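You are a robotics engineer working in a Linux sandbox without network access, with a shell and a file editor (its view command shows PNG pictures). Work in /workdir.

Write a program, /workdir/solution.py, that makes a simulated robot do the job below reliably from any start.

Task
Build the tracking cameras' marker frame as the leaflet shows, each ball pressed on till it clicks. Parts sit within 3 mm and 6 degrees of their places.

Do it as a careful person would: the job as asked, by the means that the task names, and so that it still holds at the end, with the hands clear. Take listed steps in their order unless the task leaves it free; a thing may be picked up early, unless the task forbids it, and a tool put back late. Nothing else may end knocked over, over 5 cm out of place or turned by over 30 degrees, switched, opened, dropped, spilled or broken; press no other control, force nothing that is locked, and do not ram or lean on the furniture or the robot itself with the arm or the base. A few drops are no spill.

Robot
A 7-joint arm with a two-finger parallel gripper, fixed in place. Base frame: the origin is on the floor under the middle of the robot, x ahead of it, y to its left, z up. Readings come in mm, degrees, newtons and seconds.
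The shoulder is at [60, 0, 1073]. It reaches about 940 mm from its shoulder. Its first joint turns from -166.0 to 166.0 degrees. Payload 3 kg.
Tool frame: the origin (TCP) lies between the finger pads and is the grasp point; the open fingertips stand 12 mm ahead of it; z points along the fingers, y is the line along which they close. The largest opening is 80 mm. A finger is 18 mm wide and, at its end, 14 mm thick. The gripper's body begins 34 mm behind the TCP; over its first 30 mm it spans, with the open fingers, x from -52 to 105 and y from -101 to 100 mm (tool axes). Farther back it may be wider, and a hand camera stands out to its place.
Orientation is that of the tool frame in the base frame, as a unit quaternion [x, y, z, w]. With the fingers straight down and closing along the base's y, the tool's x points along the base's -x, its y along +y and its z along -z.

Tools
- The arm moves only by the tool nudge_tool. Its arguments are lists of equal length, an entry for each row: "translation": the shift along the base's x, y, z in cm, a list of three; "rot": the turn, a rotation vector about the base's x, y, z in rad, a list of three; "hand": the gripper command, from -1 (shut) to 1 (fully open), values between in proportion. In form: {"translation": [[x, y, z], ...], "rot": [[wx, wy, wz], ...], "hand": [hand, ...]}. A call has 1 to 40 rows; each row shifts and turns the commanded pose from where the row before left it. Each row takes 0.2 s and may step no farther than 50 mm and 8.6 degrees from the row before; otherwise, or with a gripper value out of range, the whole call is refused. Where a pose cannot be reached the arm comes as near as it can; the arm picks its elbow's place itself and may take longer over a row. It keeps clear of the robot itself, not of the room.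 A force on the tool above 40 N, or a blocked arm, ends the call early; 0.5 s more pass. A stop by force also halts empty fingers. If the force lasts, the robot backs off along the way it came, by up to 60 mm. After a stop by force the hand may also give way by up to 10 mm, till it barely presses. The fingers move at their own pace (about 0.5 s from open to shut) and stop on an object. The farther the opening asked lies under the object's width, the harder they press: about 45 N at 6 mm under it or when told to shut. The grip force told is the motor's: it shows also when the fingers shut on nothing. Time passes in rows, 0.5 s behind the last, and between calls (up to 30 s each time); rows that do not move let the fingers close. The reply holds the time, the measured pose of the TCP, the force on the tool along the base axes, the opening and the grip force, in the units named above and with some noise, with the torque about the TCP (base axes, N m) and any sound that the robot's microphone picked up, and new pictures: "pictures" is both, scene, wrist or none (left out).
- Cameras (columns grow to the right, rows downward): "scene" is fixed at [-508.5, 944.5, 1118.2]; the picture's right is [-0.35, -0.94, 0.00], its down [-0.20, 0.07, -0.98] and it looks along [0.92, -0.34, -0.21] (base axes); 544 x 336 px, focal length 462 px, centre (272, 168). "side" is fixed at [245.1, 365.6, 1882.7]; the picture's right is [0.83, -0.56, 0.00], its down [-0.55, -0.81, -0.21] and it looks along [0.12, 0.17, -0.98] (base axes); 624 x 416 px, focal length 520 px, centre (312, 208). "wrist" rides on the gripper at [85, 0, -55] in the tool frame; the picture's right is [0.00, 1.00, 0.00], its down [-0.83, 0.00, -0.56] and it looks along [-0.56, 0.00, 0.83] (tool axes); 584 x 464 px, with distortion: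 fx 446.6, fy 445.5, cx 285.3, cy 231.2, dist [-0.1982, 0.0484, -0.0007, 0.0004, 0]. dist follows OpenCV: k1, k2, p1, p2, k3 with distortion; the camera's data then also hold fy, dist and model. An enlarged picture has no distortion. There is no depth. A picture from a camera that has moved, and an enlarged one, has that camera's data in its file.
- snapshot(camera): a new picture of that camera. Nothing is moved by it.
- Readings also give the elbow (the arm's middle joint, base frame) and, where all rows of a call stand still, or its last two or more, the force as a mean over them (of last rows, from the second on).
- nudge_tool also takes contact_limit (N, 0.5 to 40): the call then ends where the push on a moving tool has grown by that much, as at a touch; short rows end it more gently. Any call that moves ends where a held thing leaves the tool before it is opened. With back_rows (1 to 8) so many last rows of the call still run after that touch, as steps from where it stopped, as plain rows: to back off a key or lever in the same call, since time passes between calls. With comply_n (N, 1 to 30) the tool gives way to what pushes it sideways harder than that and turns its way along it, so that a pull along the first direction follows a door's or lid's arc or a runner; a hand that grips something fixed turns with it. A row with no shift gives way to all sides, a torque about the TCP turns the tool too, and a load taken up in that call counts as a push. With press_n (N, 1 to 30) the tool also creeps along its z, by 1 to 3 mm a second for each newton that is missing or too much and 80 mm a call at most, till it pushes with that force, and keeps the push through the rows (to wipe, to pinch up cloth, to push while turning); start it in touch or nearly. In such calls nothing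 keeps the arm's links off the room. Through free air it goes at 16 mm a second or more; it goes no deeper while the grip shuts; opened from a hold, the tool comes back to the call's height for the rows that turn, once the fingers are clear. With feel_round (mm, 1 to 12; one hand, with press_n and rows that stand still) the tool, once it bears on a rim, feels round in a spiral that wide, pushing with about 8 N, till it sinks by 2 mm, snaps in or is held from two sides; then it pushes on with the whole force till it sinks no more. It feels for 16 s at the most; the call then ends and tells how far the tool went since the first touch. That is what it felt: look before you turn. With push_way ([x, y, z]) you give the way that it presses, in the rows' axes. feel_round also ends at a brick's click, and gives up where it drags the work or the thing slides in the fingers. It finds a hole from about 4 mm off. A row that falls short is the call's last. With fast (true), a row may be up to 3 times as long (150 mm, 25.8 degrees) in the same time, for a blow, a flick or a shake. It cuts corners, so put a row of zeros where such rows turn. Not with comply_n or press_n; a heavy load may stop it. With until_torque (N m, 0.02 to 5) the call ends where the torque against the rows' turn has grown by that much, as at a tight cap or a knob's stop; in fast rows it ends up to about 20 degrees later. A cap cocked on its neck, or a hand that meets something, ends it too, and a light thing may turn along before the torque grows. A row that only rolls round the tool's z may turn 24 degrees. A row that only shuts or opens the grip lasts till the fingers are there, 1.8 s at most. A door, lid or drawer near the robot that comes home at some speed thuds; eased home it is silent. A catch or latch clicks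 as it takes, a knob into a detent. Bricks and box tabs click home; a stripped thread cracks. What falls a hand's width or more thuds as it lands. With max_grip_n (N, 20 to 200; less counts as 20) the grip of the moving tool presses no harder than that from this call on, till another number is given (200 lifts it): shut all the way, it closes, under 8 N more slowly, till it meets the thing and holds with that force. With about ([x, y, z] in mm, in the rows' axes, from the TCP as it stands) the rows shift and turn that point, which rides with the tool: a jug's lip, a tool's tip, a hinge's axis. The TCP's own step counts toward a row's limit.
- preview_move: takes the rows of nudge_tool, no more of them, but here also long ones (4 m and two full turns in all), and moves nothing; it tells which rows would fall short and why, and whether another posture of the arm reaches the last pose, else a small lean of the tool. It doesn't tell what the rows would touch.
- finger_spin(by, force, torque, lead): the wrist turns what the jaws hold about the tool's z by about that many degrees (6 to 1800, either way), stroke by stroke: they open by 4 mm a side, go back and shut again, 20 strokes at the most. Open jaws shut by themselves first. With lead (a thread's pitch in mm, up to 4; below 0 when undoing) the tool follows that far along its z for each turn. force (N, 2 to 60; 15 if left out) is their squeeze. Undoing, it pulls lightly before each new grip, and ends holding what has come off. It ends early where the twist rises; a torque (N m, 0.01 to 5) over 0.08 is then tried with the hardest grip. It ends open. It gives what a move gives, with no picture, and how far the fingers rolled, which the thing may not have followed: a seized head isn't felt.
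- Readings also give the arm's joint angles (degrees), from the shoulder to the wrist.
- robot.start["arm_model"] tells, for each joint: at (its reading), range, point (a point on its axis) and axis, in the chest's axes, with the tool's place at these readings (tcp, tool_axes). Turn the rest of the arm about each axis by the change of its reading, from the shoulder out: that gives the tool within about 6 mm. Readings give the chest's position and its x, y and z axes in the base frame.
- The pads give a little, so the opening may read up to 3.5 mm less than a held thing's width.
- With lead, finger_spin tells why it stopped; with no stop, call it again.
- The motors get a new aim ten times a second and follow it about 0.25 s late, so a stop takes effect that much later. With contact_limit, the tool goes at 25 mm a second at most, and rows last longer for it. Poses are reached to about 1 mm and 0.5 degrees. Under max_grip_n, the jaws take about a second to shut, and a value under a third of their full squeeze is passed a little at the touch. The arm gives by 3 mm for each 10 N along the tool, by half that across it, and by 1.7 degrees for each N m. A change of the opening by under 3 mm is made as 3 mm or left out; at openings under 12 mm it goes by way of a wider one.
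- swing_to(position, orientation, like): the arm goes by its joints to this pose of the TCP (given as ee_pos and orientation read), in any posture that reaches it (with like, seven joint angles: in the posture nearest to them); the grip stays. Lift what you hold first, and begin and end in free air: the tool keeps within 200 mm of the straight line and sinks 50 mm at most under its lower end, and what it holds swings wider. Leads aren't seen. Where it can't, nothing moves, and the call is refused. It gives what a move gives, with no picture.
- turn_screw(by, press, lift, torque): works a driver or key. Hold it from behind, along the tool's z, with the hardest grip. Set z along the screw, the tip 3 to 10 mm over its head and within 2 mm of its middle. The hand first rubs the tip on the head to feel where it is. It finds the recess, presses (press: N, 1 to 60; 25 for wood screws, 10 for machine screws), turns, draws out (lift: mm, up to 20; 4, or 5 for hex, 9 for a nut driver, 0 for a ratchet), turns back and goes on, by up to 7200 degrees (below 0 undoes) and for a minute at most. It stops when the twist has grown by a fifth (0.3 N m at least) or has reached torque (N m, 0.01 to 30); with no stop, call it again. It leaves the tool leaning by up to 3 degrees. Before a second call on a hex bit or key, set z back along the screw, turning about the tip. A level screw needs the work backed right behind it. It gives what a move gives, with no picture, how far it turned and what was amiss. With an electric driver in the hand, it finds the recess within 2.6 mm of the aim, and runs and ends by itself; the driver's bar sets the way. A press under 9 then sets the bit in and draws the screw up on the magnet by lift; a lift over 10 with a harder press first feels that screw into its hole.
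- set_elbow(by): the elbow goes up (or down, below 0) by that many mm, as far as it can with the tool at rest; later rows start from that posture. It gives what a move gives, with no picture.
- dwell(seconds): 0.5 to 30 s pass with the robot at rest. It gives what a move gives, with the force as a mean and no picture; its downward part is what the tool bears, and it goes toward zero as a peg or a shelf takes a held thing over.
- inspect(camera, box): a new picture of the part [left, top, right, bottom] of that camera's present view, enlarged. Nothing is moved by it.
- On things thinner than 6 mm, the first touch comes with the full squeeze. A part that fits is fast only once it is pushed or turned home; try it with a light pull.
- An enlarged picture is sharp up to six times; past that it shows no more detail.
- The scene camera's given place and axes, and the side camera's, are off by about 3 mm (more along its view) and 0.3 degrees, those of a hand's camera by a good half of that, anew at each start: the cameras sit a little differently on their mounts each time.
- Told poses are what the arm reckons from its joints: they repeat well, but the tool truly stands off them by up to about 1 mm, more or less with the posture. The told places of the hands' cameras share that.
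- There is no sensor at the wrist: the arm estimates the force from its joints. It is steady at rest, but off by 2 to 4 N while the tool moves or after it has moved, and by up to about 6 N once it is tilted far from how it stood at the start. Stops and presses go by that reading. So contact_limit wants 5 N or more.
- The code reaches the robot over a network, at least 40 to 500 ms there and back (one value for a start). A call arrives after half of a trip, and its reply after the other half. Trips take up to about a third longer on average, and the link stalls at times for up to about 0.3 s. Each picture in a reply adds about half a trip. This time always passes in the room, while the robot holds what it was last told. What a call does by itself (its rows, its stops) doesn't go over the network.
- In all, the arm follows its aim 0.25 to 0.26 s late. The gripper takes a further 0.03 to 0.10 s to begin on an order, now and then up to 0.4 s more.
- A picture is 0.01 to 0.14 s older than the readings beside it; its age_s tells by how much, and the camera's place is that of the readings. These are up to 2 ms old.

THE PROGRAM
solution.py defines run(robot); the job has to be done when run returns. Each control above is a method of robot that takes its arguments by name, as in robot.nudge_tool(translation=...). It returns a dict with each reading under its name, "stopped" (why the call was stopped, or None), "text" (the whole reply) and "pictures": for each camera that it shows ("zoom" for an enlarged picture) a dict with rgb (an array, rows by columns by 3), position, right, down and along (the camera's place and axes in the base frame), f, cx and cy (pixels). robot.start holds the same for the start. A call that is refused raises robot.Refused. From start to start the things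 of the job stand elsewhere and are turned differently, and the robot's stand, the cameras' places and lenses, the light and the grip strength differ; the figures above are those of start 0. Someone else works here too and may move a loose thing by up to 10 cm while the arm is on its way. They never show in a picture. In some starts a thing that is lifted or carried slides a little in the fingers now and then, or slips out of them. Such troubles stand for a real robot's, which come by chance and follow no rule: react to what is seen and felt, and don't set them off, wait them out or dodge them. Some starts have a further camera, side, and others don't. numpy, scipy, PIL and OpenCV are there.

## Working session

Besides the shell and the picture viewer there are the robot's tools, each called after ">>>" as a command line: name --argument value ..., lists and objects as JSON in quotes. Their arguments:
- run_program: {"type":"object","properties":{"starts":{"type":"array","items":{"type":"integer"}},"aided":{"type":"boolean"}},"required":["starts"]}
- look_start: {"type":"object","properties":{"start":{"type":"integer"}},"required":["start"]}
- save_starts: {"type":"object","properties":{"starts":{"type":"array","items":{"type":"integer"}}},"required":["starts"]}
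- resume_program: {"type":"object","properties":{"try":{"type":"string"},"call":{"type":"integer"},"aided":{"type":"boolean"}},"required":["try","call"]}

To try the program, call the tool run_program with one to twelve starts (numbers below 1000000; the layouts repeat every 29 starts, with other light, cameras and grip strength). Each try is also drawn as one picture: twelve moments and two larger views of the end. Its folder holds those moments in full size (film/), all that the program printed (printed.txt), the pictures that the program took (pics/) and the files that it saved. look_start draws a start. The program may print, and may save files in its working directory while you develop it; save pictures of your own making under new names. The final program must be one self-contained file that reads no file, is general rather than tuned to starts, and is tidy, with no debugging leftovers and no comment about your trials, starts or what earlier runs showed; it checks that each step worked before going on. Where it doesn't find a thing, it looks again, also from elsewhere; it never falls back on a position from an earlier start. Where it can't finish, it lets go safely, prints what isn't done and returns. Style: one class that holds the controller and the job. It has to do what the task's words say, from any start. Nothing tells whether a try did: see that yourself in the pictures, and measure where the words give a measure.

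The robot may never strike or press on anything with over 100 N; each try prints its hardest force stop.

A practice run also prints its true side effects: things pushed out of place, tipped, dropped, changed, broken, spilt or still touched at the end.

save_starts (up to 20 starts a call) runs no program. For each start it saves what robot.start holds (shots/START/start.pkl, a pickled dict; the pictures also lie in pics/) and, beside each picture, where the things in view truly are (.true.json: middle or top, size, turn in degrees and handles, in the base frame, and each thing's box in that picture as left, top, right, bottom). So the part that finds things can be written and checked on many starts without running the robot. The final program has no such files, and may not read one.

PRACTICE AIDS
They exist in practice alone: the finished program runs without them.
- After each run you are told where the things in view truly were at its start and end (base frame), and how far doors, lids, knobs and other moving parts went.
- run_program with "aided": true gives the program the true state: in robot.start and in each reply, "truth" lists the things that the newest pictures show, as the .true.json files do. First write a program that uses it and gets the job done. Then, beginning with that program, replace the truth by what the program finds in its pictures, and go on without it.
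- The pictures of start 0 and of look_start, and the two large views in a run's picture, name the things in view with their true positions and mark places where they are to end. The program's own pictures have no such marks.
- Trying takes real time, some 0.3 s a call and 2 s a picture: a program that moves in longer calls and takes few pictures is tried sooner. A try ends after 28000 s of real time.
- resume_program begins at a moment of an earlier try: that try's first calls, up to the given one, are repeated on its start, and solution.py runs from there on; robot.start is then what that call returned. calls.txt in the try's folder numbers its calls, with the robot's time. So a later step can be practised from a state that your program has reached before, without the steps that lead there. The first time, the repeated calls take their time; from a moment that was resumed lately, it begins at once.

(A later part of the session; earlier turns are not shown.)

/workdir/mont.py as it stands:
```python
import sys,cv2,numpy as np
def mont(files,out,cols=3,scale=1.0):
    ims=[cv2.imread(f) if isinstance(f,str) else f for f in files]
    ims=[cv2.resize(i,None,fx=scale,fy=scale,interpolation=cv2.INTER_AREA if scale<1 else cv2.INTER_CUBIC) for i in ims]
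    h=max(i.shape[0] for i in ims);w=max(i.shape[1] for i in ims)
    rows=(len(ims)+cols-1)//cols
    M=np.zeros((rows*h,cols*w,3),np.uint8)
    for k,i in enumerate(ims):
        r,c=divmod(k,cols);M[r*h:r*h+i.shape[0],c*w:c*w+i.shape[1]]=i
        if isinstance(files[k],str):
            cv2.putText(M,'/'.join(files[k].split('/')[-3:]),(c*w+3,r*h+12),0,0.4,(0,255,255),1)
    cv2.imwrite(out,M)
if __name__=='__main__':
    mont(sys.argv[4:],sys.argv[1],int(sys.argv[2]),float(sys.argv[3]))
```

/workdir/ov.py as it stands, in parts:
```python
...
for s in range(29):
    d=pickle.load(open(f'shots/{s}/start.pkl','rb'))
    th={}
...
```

View /workdir/tmp/a.png

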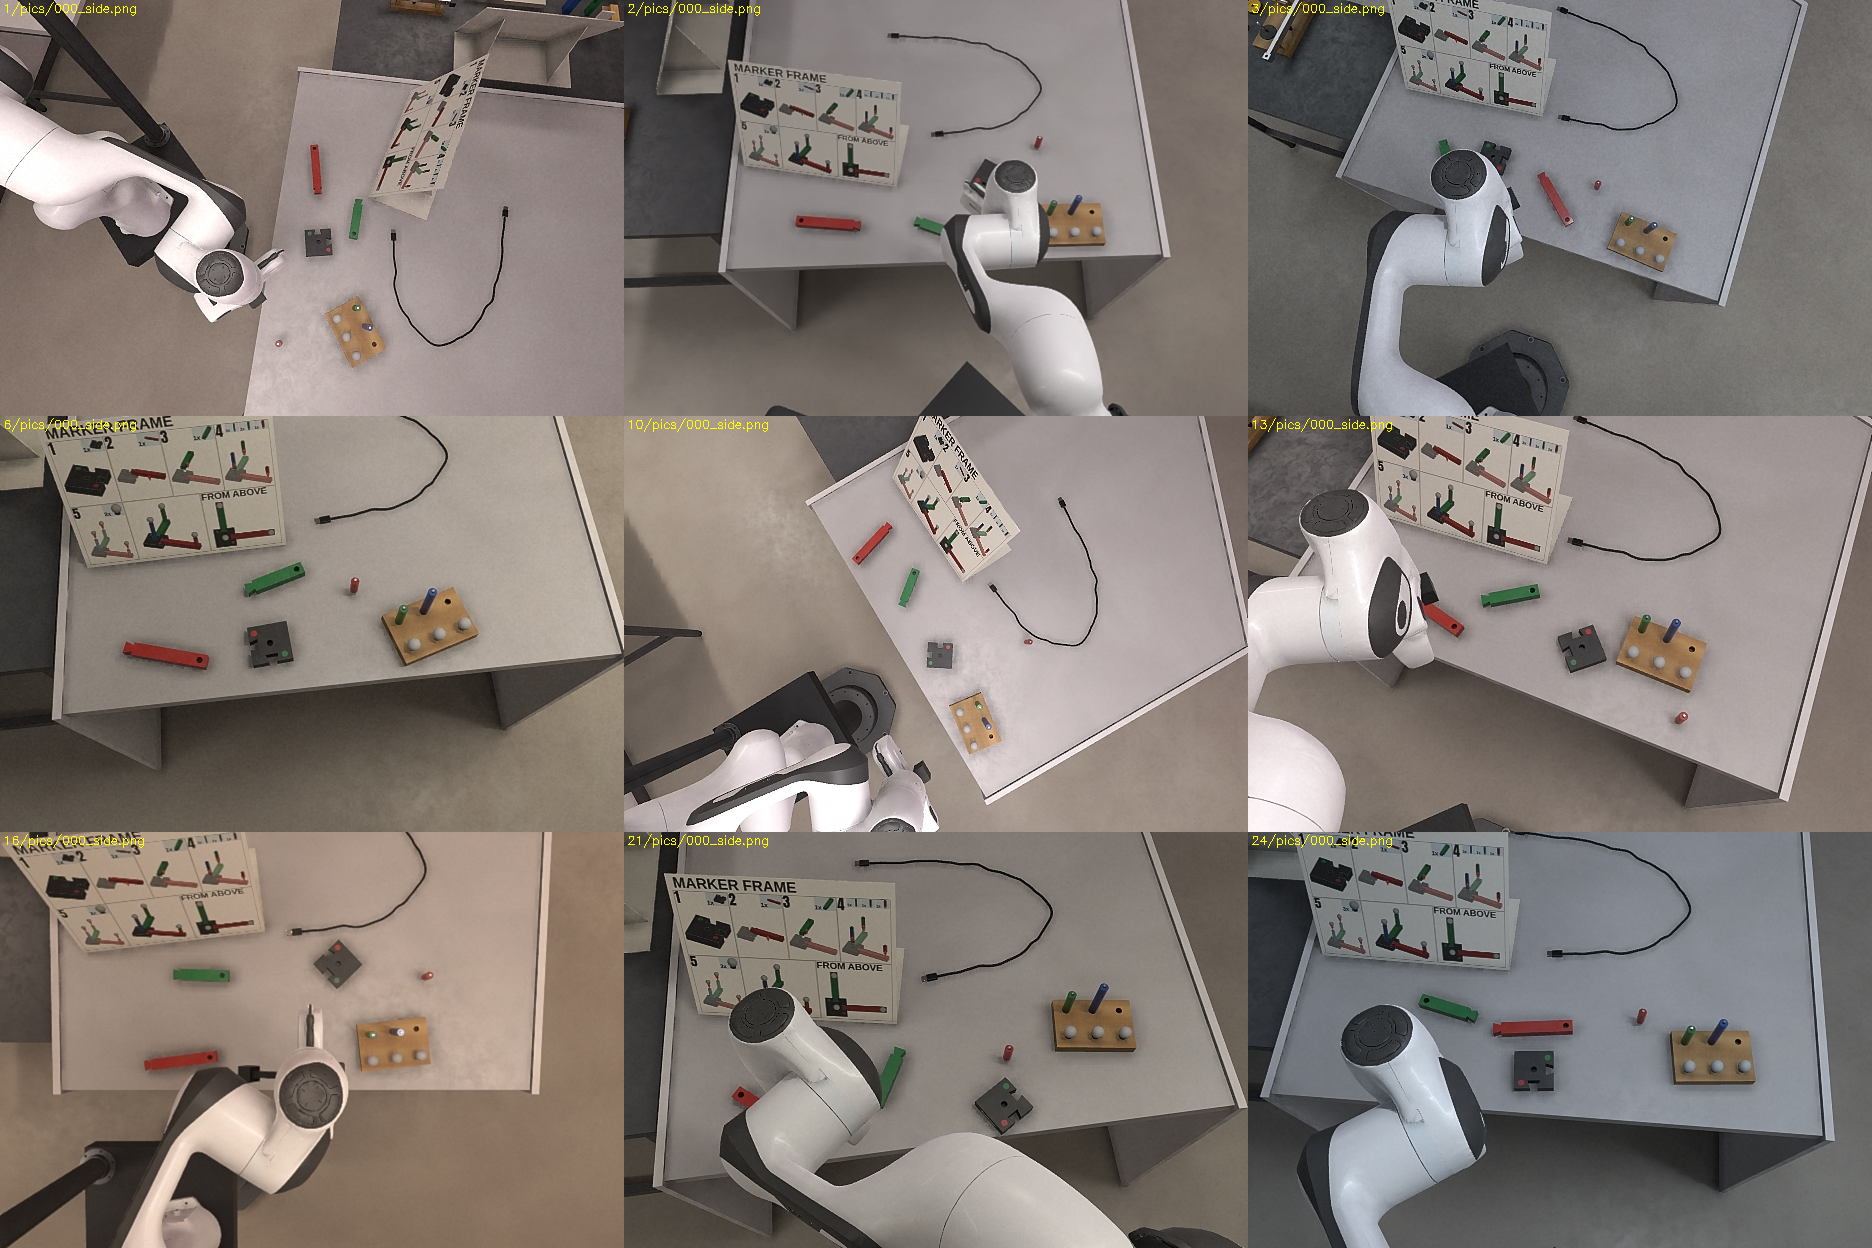

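View /workdir/tmp/b.png

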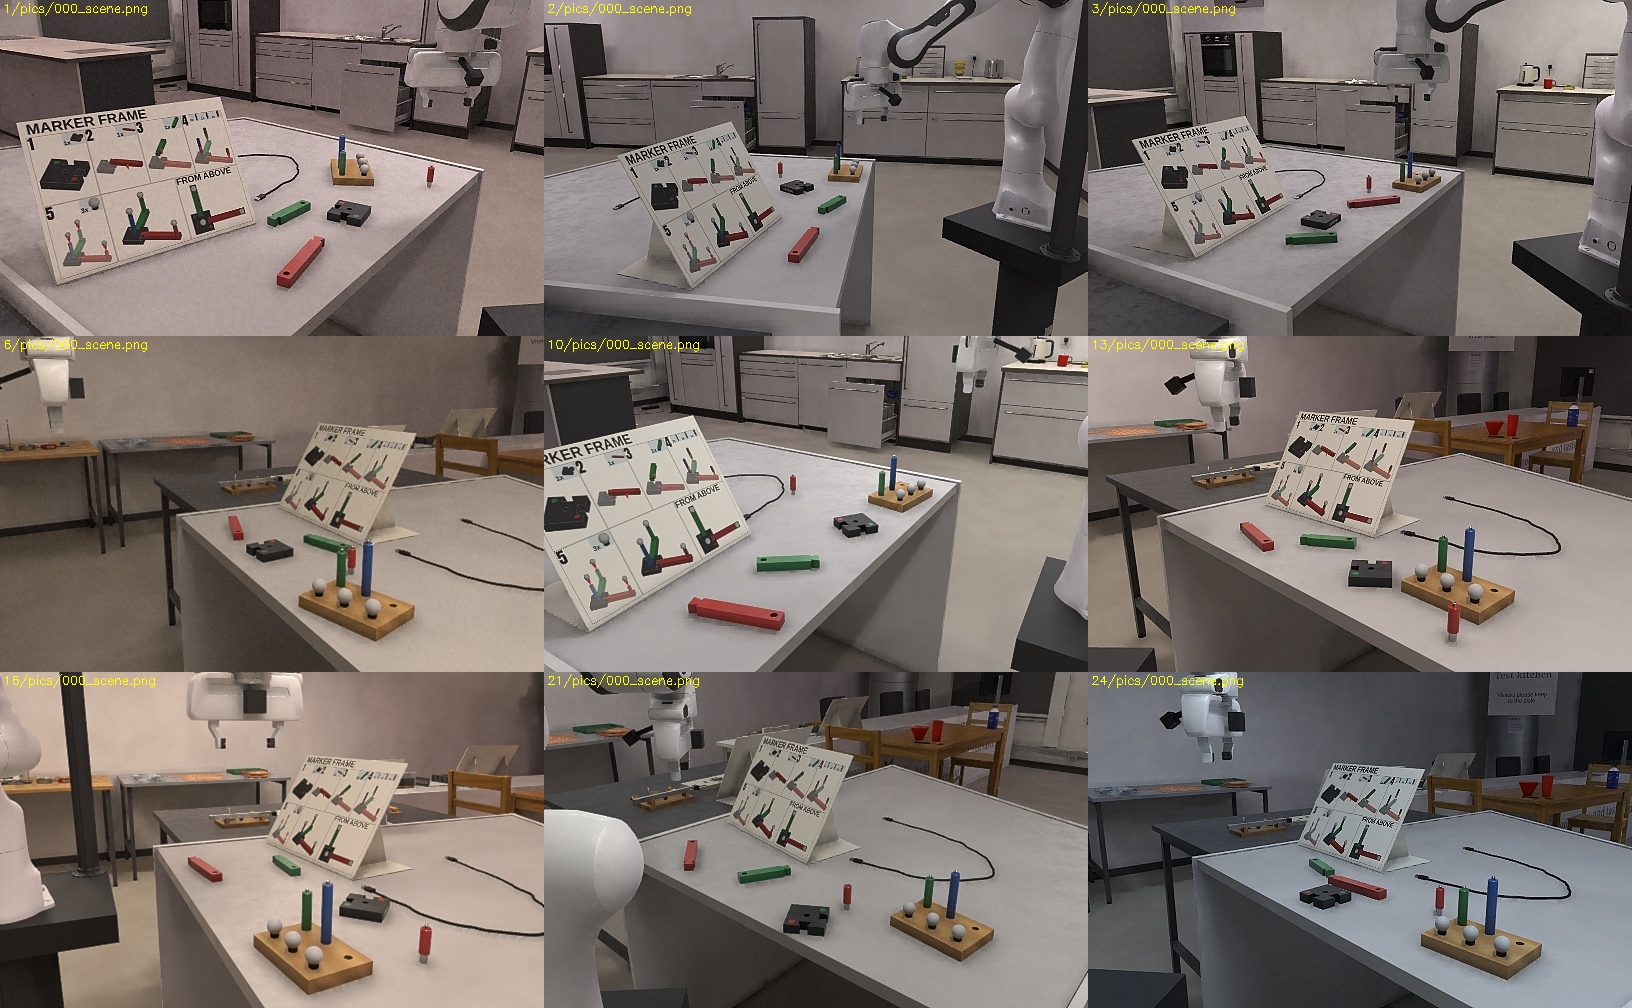

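View /workdir/tmp/c.png

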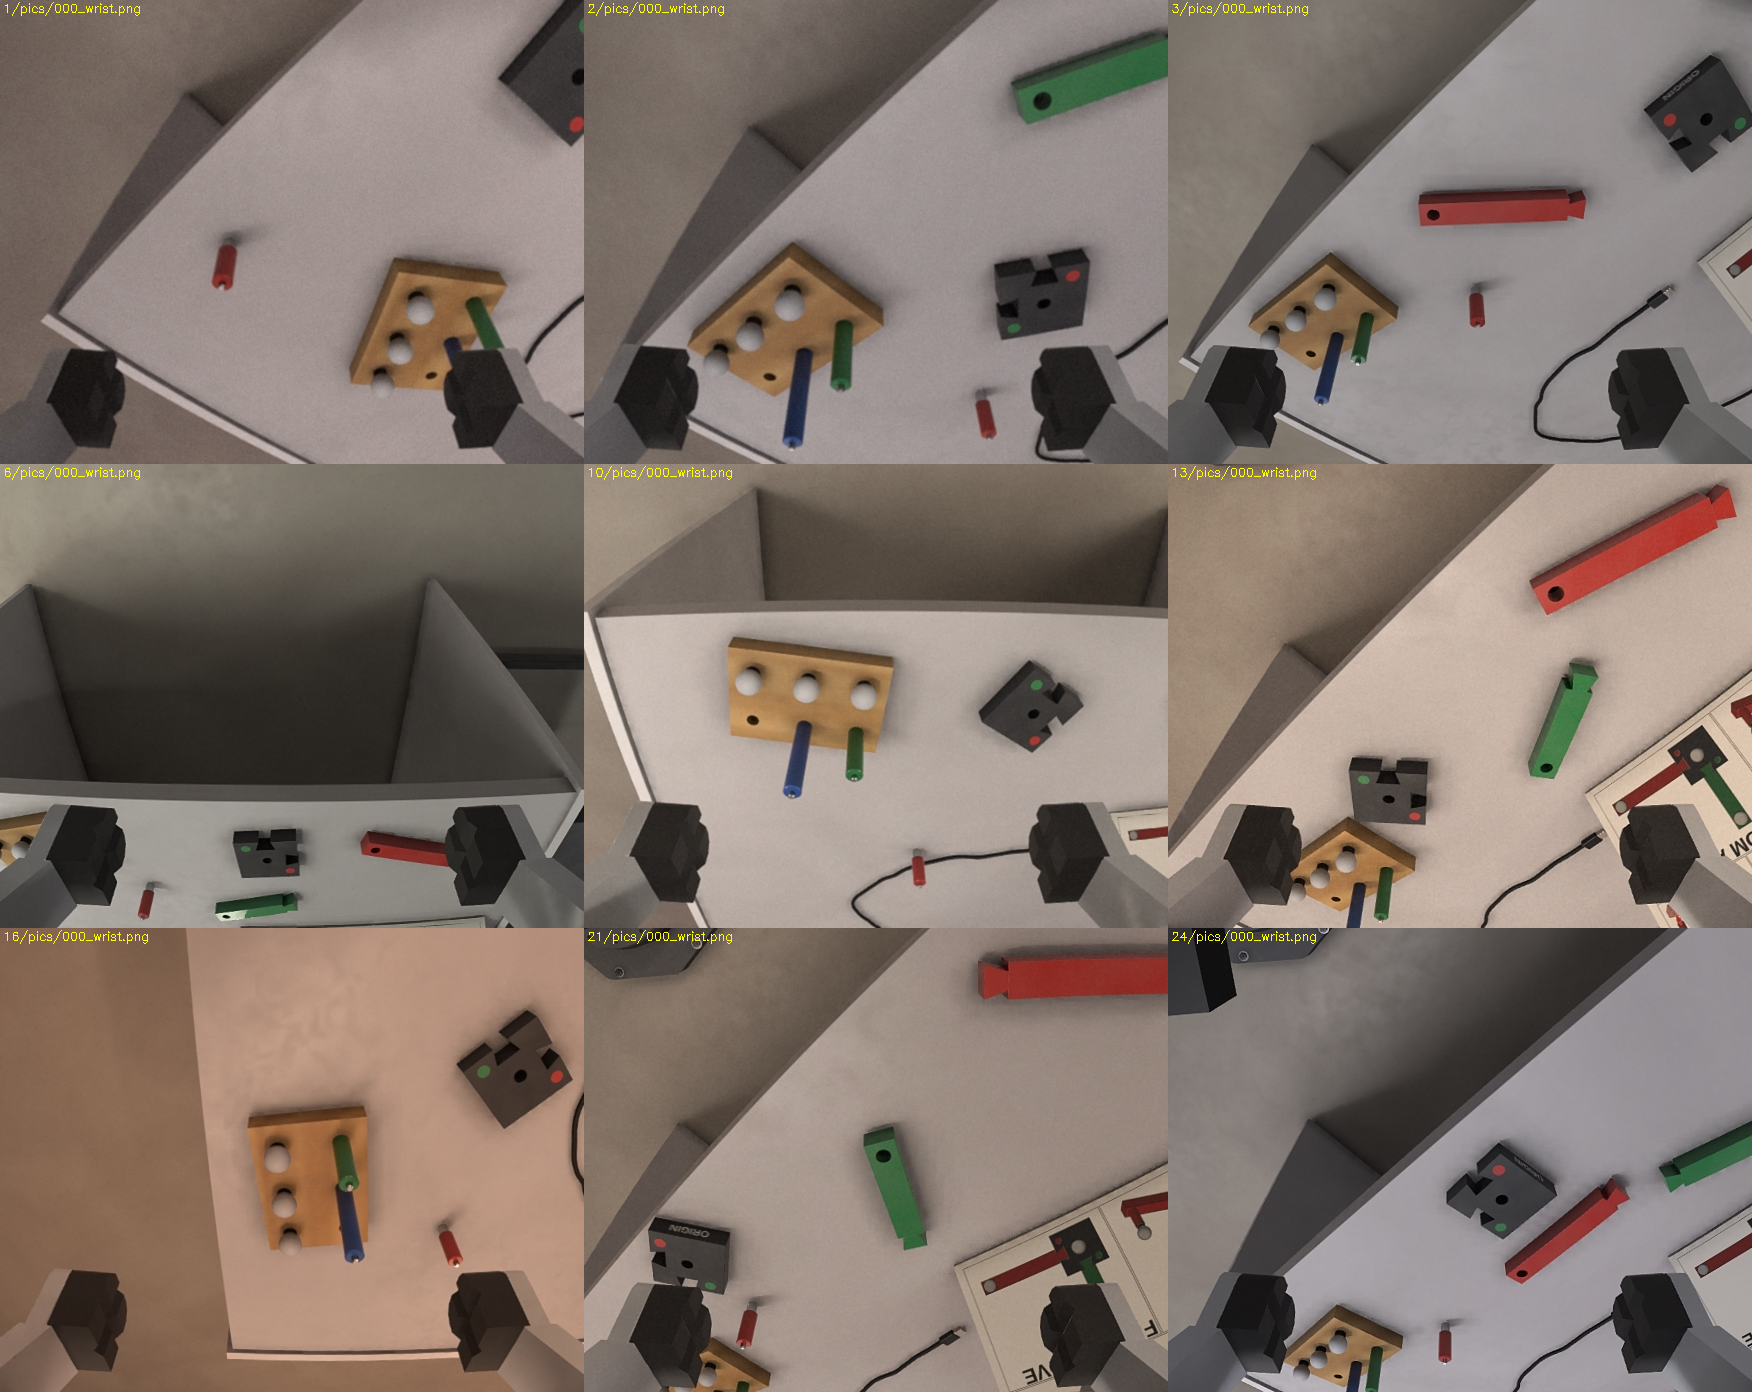

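```bash
cd /workdir; cat > solution.py <<'E'
import numpy as np
def run(robot):
    r=robot.inspect(camera='side',box=[110,60,280,190])
    print(r['text']); print({k:(v if k!='rgb' else v.shape) for k,v in r['pictures']['zoom'].items()})
    for b in ([105,70,200,135],[190,75,285,140],[105,120,200,185],[190,125,285,190]):
        r=robot.inspect(camera='side',box=b)
    print(r.keys())
    print([m for m in dir(robot) if not m.startswith('_')])
E
```

```text
(no output)
```

>>> run_program --starts '[2]' --aided true

```text
start 2: the program ran to its end; ended at 2 s after 5 calls; force stops 0; side effects: none; picture: runs/003_start2/film.png
truly, at the start (base frame, mm): corner block middle [555.0, 484.0, 784.0], turned -168.0 degrees; red arm middle [171.0, 705.0, 784.0], turned 128.0 degrees; green arm middle [353.0, 488.0, 784.0], turned -67.0 degrees; green post middle [578.0, 305.0, 823.0], turned -46.0 degrees; blue post middle [616.0, 266.0, 838.0], turned -46.0 degrees; red post middle [713.0, 454.0, 805.0], turned -137.0 degrees; marker ball middle [612.0, 185.0, 811.0], turned -46.0 degrees; marker ball middle [573.0, 224.0, 811.0], turned -46.0 degrees; marker ball middle [535.0, 264.0, 811.0], turned -46.0 degrees; marker holder middle [595.0, 245.0, 788.0], turned -46.0 degrees
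truly, at the end (base frame, mm): corner block middle [555.0, 484.0, 784.0], turned -168.0 degrees; red arm middle [171.0, 705.0, 784.0], turned 128.0 degrees; green arm middle [353.0, 488.0, 784.0], turned -67.0 degrees; green post middle [578.0, 305.0, 823.0], turned -46.0 degrees; blue post middle [616.0, 266.0, 838.0], turned -46.0 degrees; red post middle [713.0, 454.0, 805.0], turned -137.0 degrees; marker ball middle [612.0, 185.0, 811.0], turned -46.0 degrees; marker ball middle [573.0, 224.0, 811.0], turned -46.0 degrees; marker ball middle [535.0, 264.0, 811.0], turned -46.0 degrees; marker holder middle [595.0, 245.0, 788.0], turned -46.0 degrees
3.20 times; it has an f, cx and cy of its own
{'position': array([ -27.6,  139.9, 2163. ]), 'right': array([ 0.6813, -0.732 ,  0.    ]), 'down': array([-0.6755, -0.6286, -0.3854]), 'along': array([ 0.2821,  0.2626, -0.9227]), 'f': 1828.7, 'cx': 686.4, 'cy': 473.6, 'age_s': 0.103, 'rgb': (416, 624, 3)}
dict_keys(['stopped', 'text', '6.40 times; it has an f, cx and cy of its own', 'truth', 'pictures'])
['Refused', 'start']
```

```bash
cd /workdir; ls -R runs/003_start2 | head -50; cat runs/003_start2/calls.txt; python3 mont.py tmp/a.png 2 1.3 runs/003_start2/pics/*zoom*.png
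```

```text
runs/003_start2:
calls.txt
film
film.png
pics
printed.txt
solution.py

runs/003_start2/film:
00_0s.png
01_0s.png
02_0s.png
03_0s.png
04_0s.png
05_0s.png
06_2s.png
07_2s.png
08_2s.png
09_2s.png
10_2s.png
11_2s.png

runs/003_start2/pics:
000_scene.json
000_scene.png
000_side.json
000_side.png
000_wrist.json
000_wrist.png
001_zoom.json
001_zoom.png
002_zoom.json
002_zoom.png
003_zoom.json
003_zoom.png
004_zoom.json
004_zoom.png
005_zoom.json
005_zoom.png
1 0.2 s inspect
2 0.6 s inspect
3 0.9 s inspect
4 1.3 s inspect
5 1.7 s inspect
```

View /workdir/tmp/a.png

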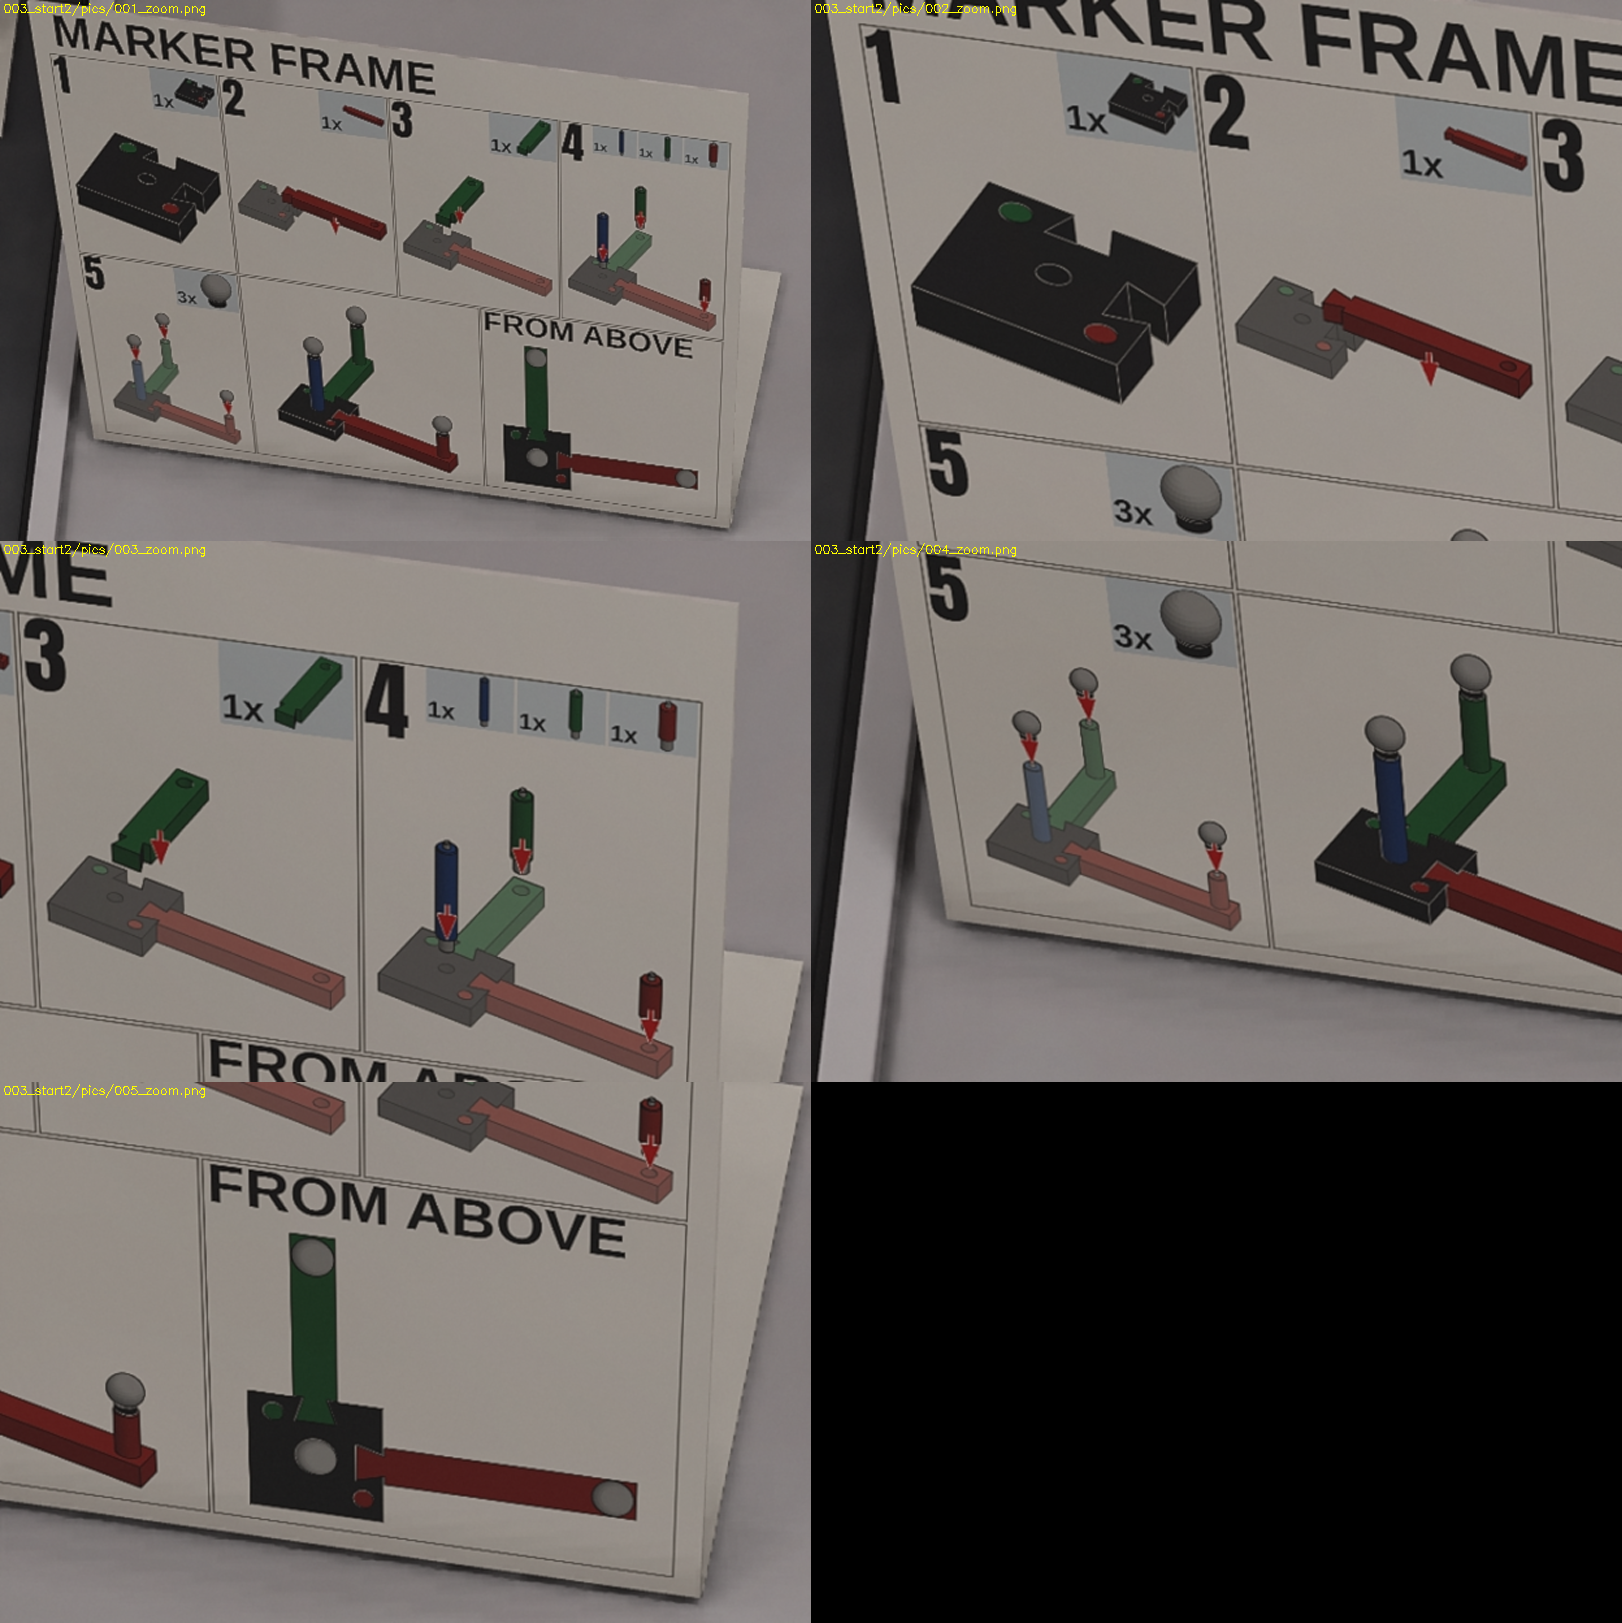

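```bash
cd /workdir; cat > plan.py <<'E'
import pickle,json,glob,numpy as np,cv2
from mont import mont
def truth(s):
    th={}
    for f in glob.glob(f'shots/{s%29}/pics/*.true.json'):
        for t in json.load(open(f))['things']:
            th[(t['name'],tuple(t['centre']))]=t
    return list(th.values())
if __name__=='__main__':
  ims=[]
  for s in range(29):
    d=pickle.load(open(f'shots/{s}/start.pkl','rb'));p=d['pictures']['side'];T=truth(s)
    c=np.mean([t['centre'][:2] for t in T if t['name'] in('corner block','red arm','blue post')],0)
    az=np.arctan2(c[1],c[0]-60);v=np.array([np.cos(az),np.sin(az)]);u=np.array([v[1],-v[0]])
    k=1.8;W,H=620,380
    X,Y=np.meshgrid((np.arange(W)-W/2)*k,(H*0.62-np.arange(H))*k)
    P=np.dstack([c[0]+X*u[0]+Y*v[0],c[1]+X*u[1]+Y*v[1],np.full(X.shape,774.)])-p['position']
    z=P@p['along'];im=cv2.remap(p['rgb'][...,::-1],(P@p['right']/z*p['f']+p['cx']).astype('f4'),(P@p['down']/z*p['f']+p['cy']).astype('f4'),cv2.INTER_CUBIC)
    px=lambda q:(int((q-c)@u/k+W/2),int(H*0.62-(q-c)@v/k))
    cv2.circle(im,px(np.array([60,0])),int(790/k),(0,255,255),1)
    for t in T:
        q=np.array(t['centre'][:2]);a=np.radians(t['yaw']);e=np.array([np.cos(a),np.sin(a)]);n=np.array([-e[1],e[0]])
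        cv2.polylines(im,[np.array([px(q+i*e*t['size'][0]/2+j*n*t['size'][1]/2) for i,j in((1,1),(1,-1),(-1,-1),(-1,1))])],True,(255,0,255),1)
        if t['name']=='corner block':
            cv2.line(im,px(q),px(q+190*e),(0,0,255),1);cv2.line(im,px(q),px(q+150*n),(0,255,0),1)
    cv2.putText(im,str(s),(5,20),0,0.7,(0,255,255),2);ims.append(im)
  mont(ims[:15],'tmp/a.png',3);mont(ims[15:],'tmp/b.png',3)
E
python3 plan.py
```

```text
(no output)
```

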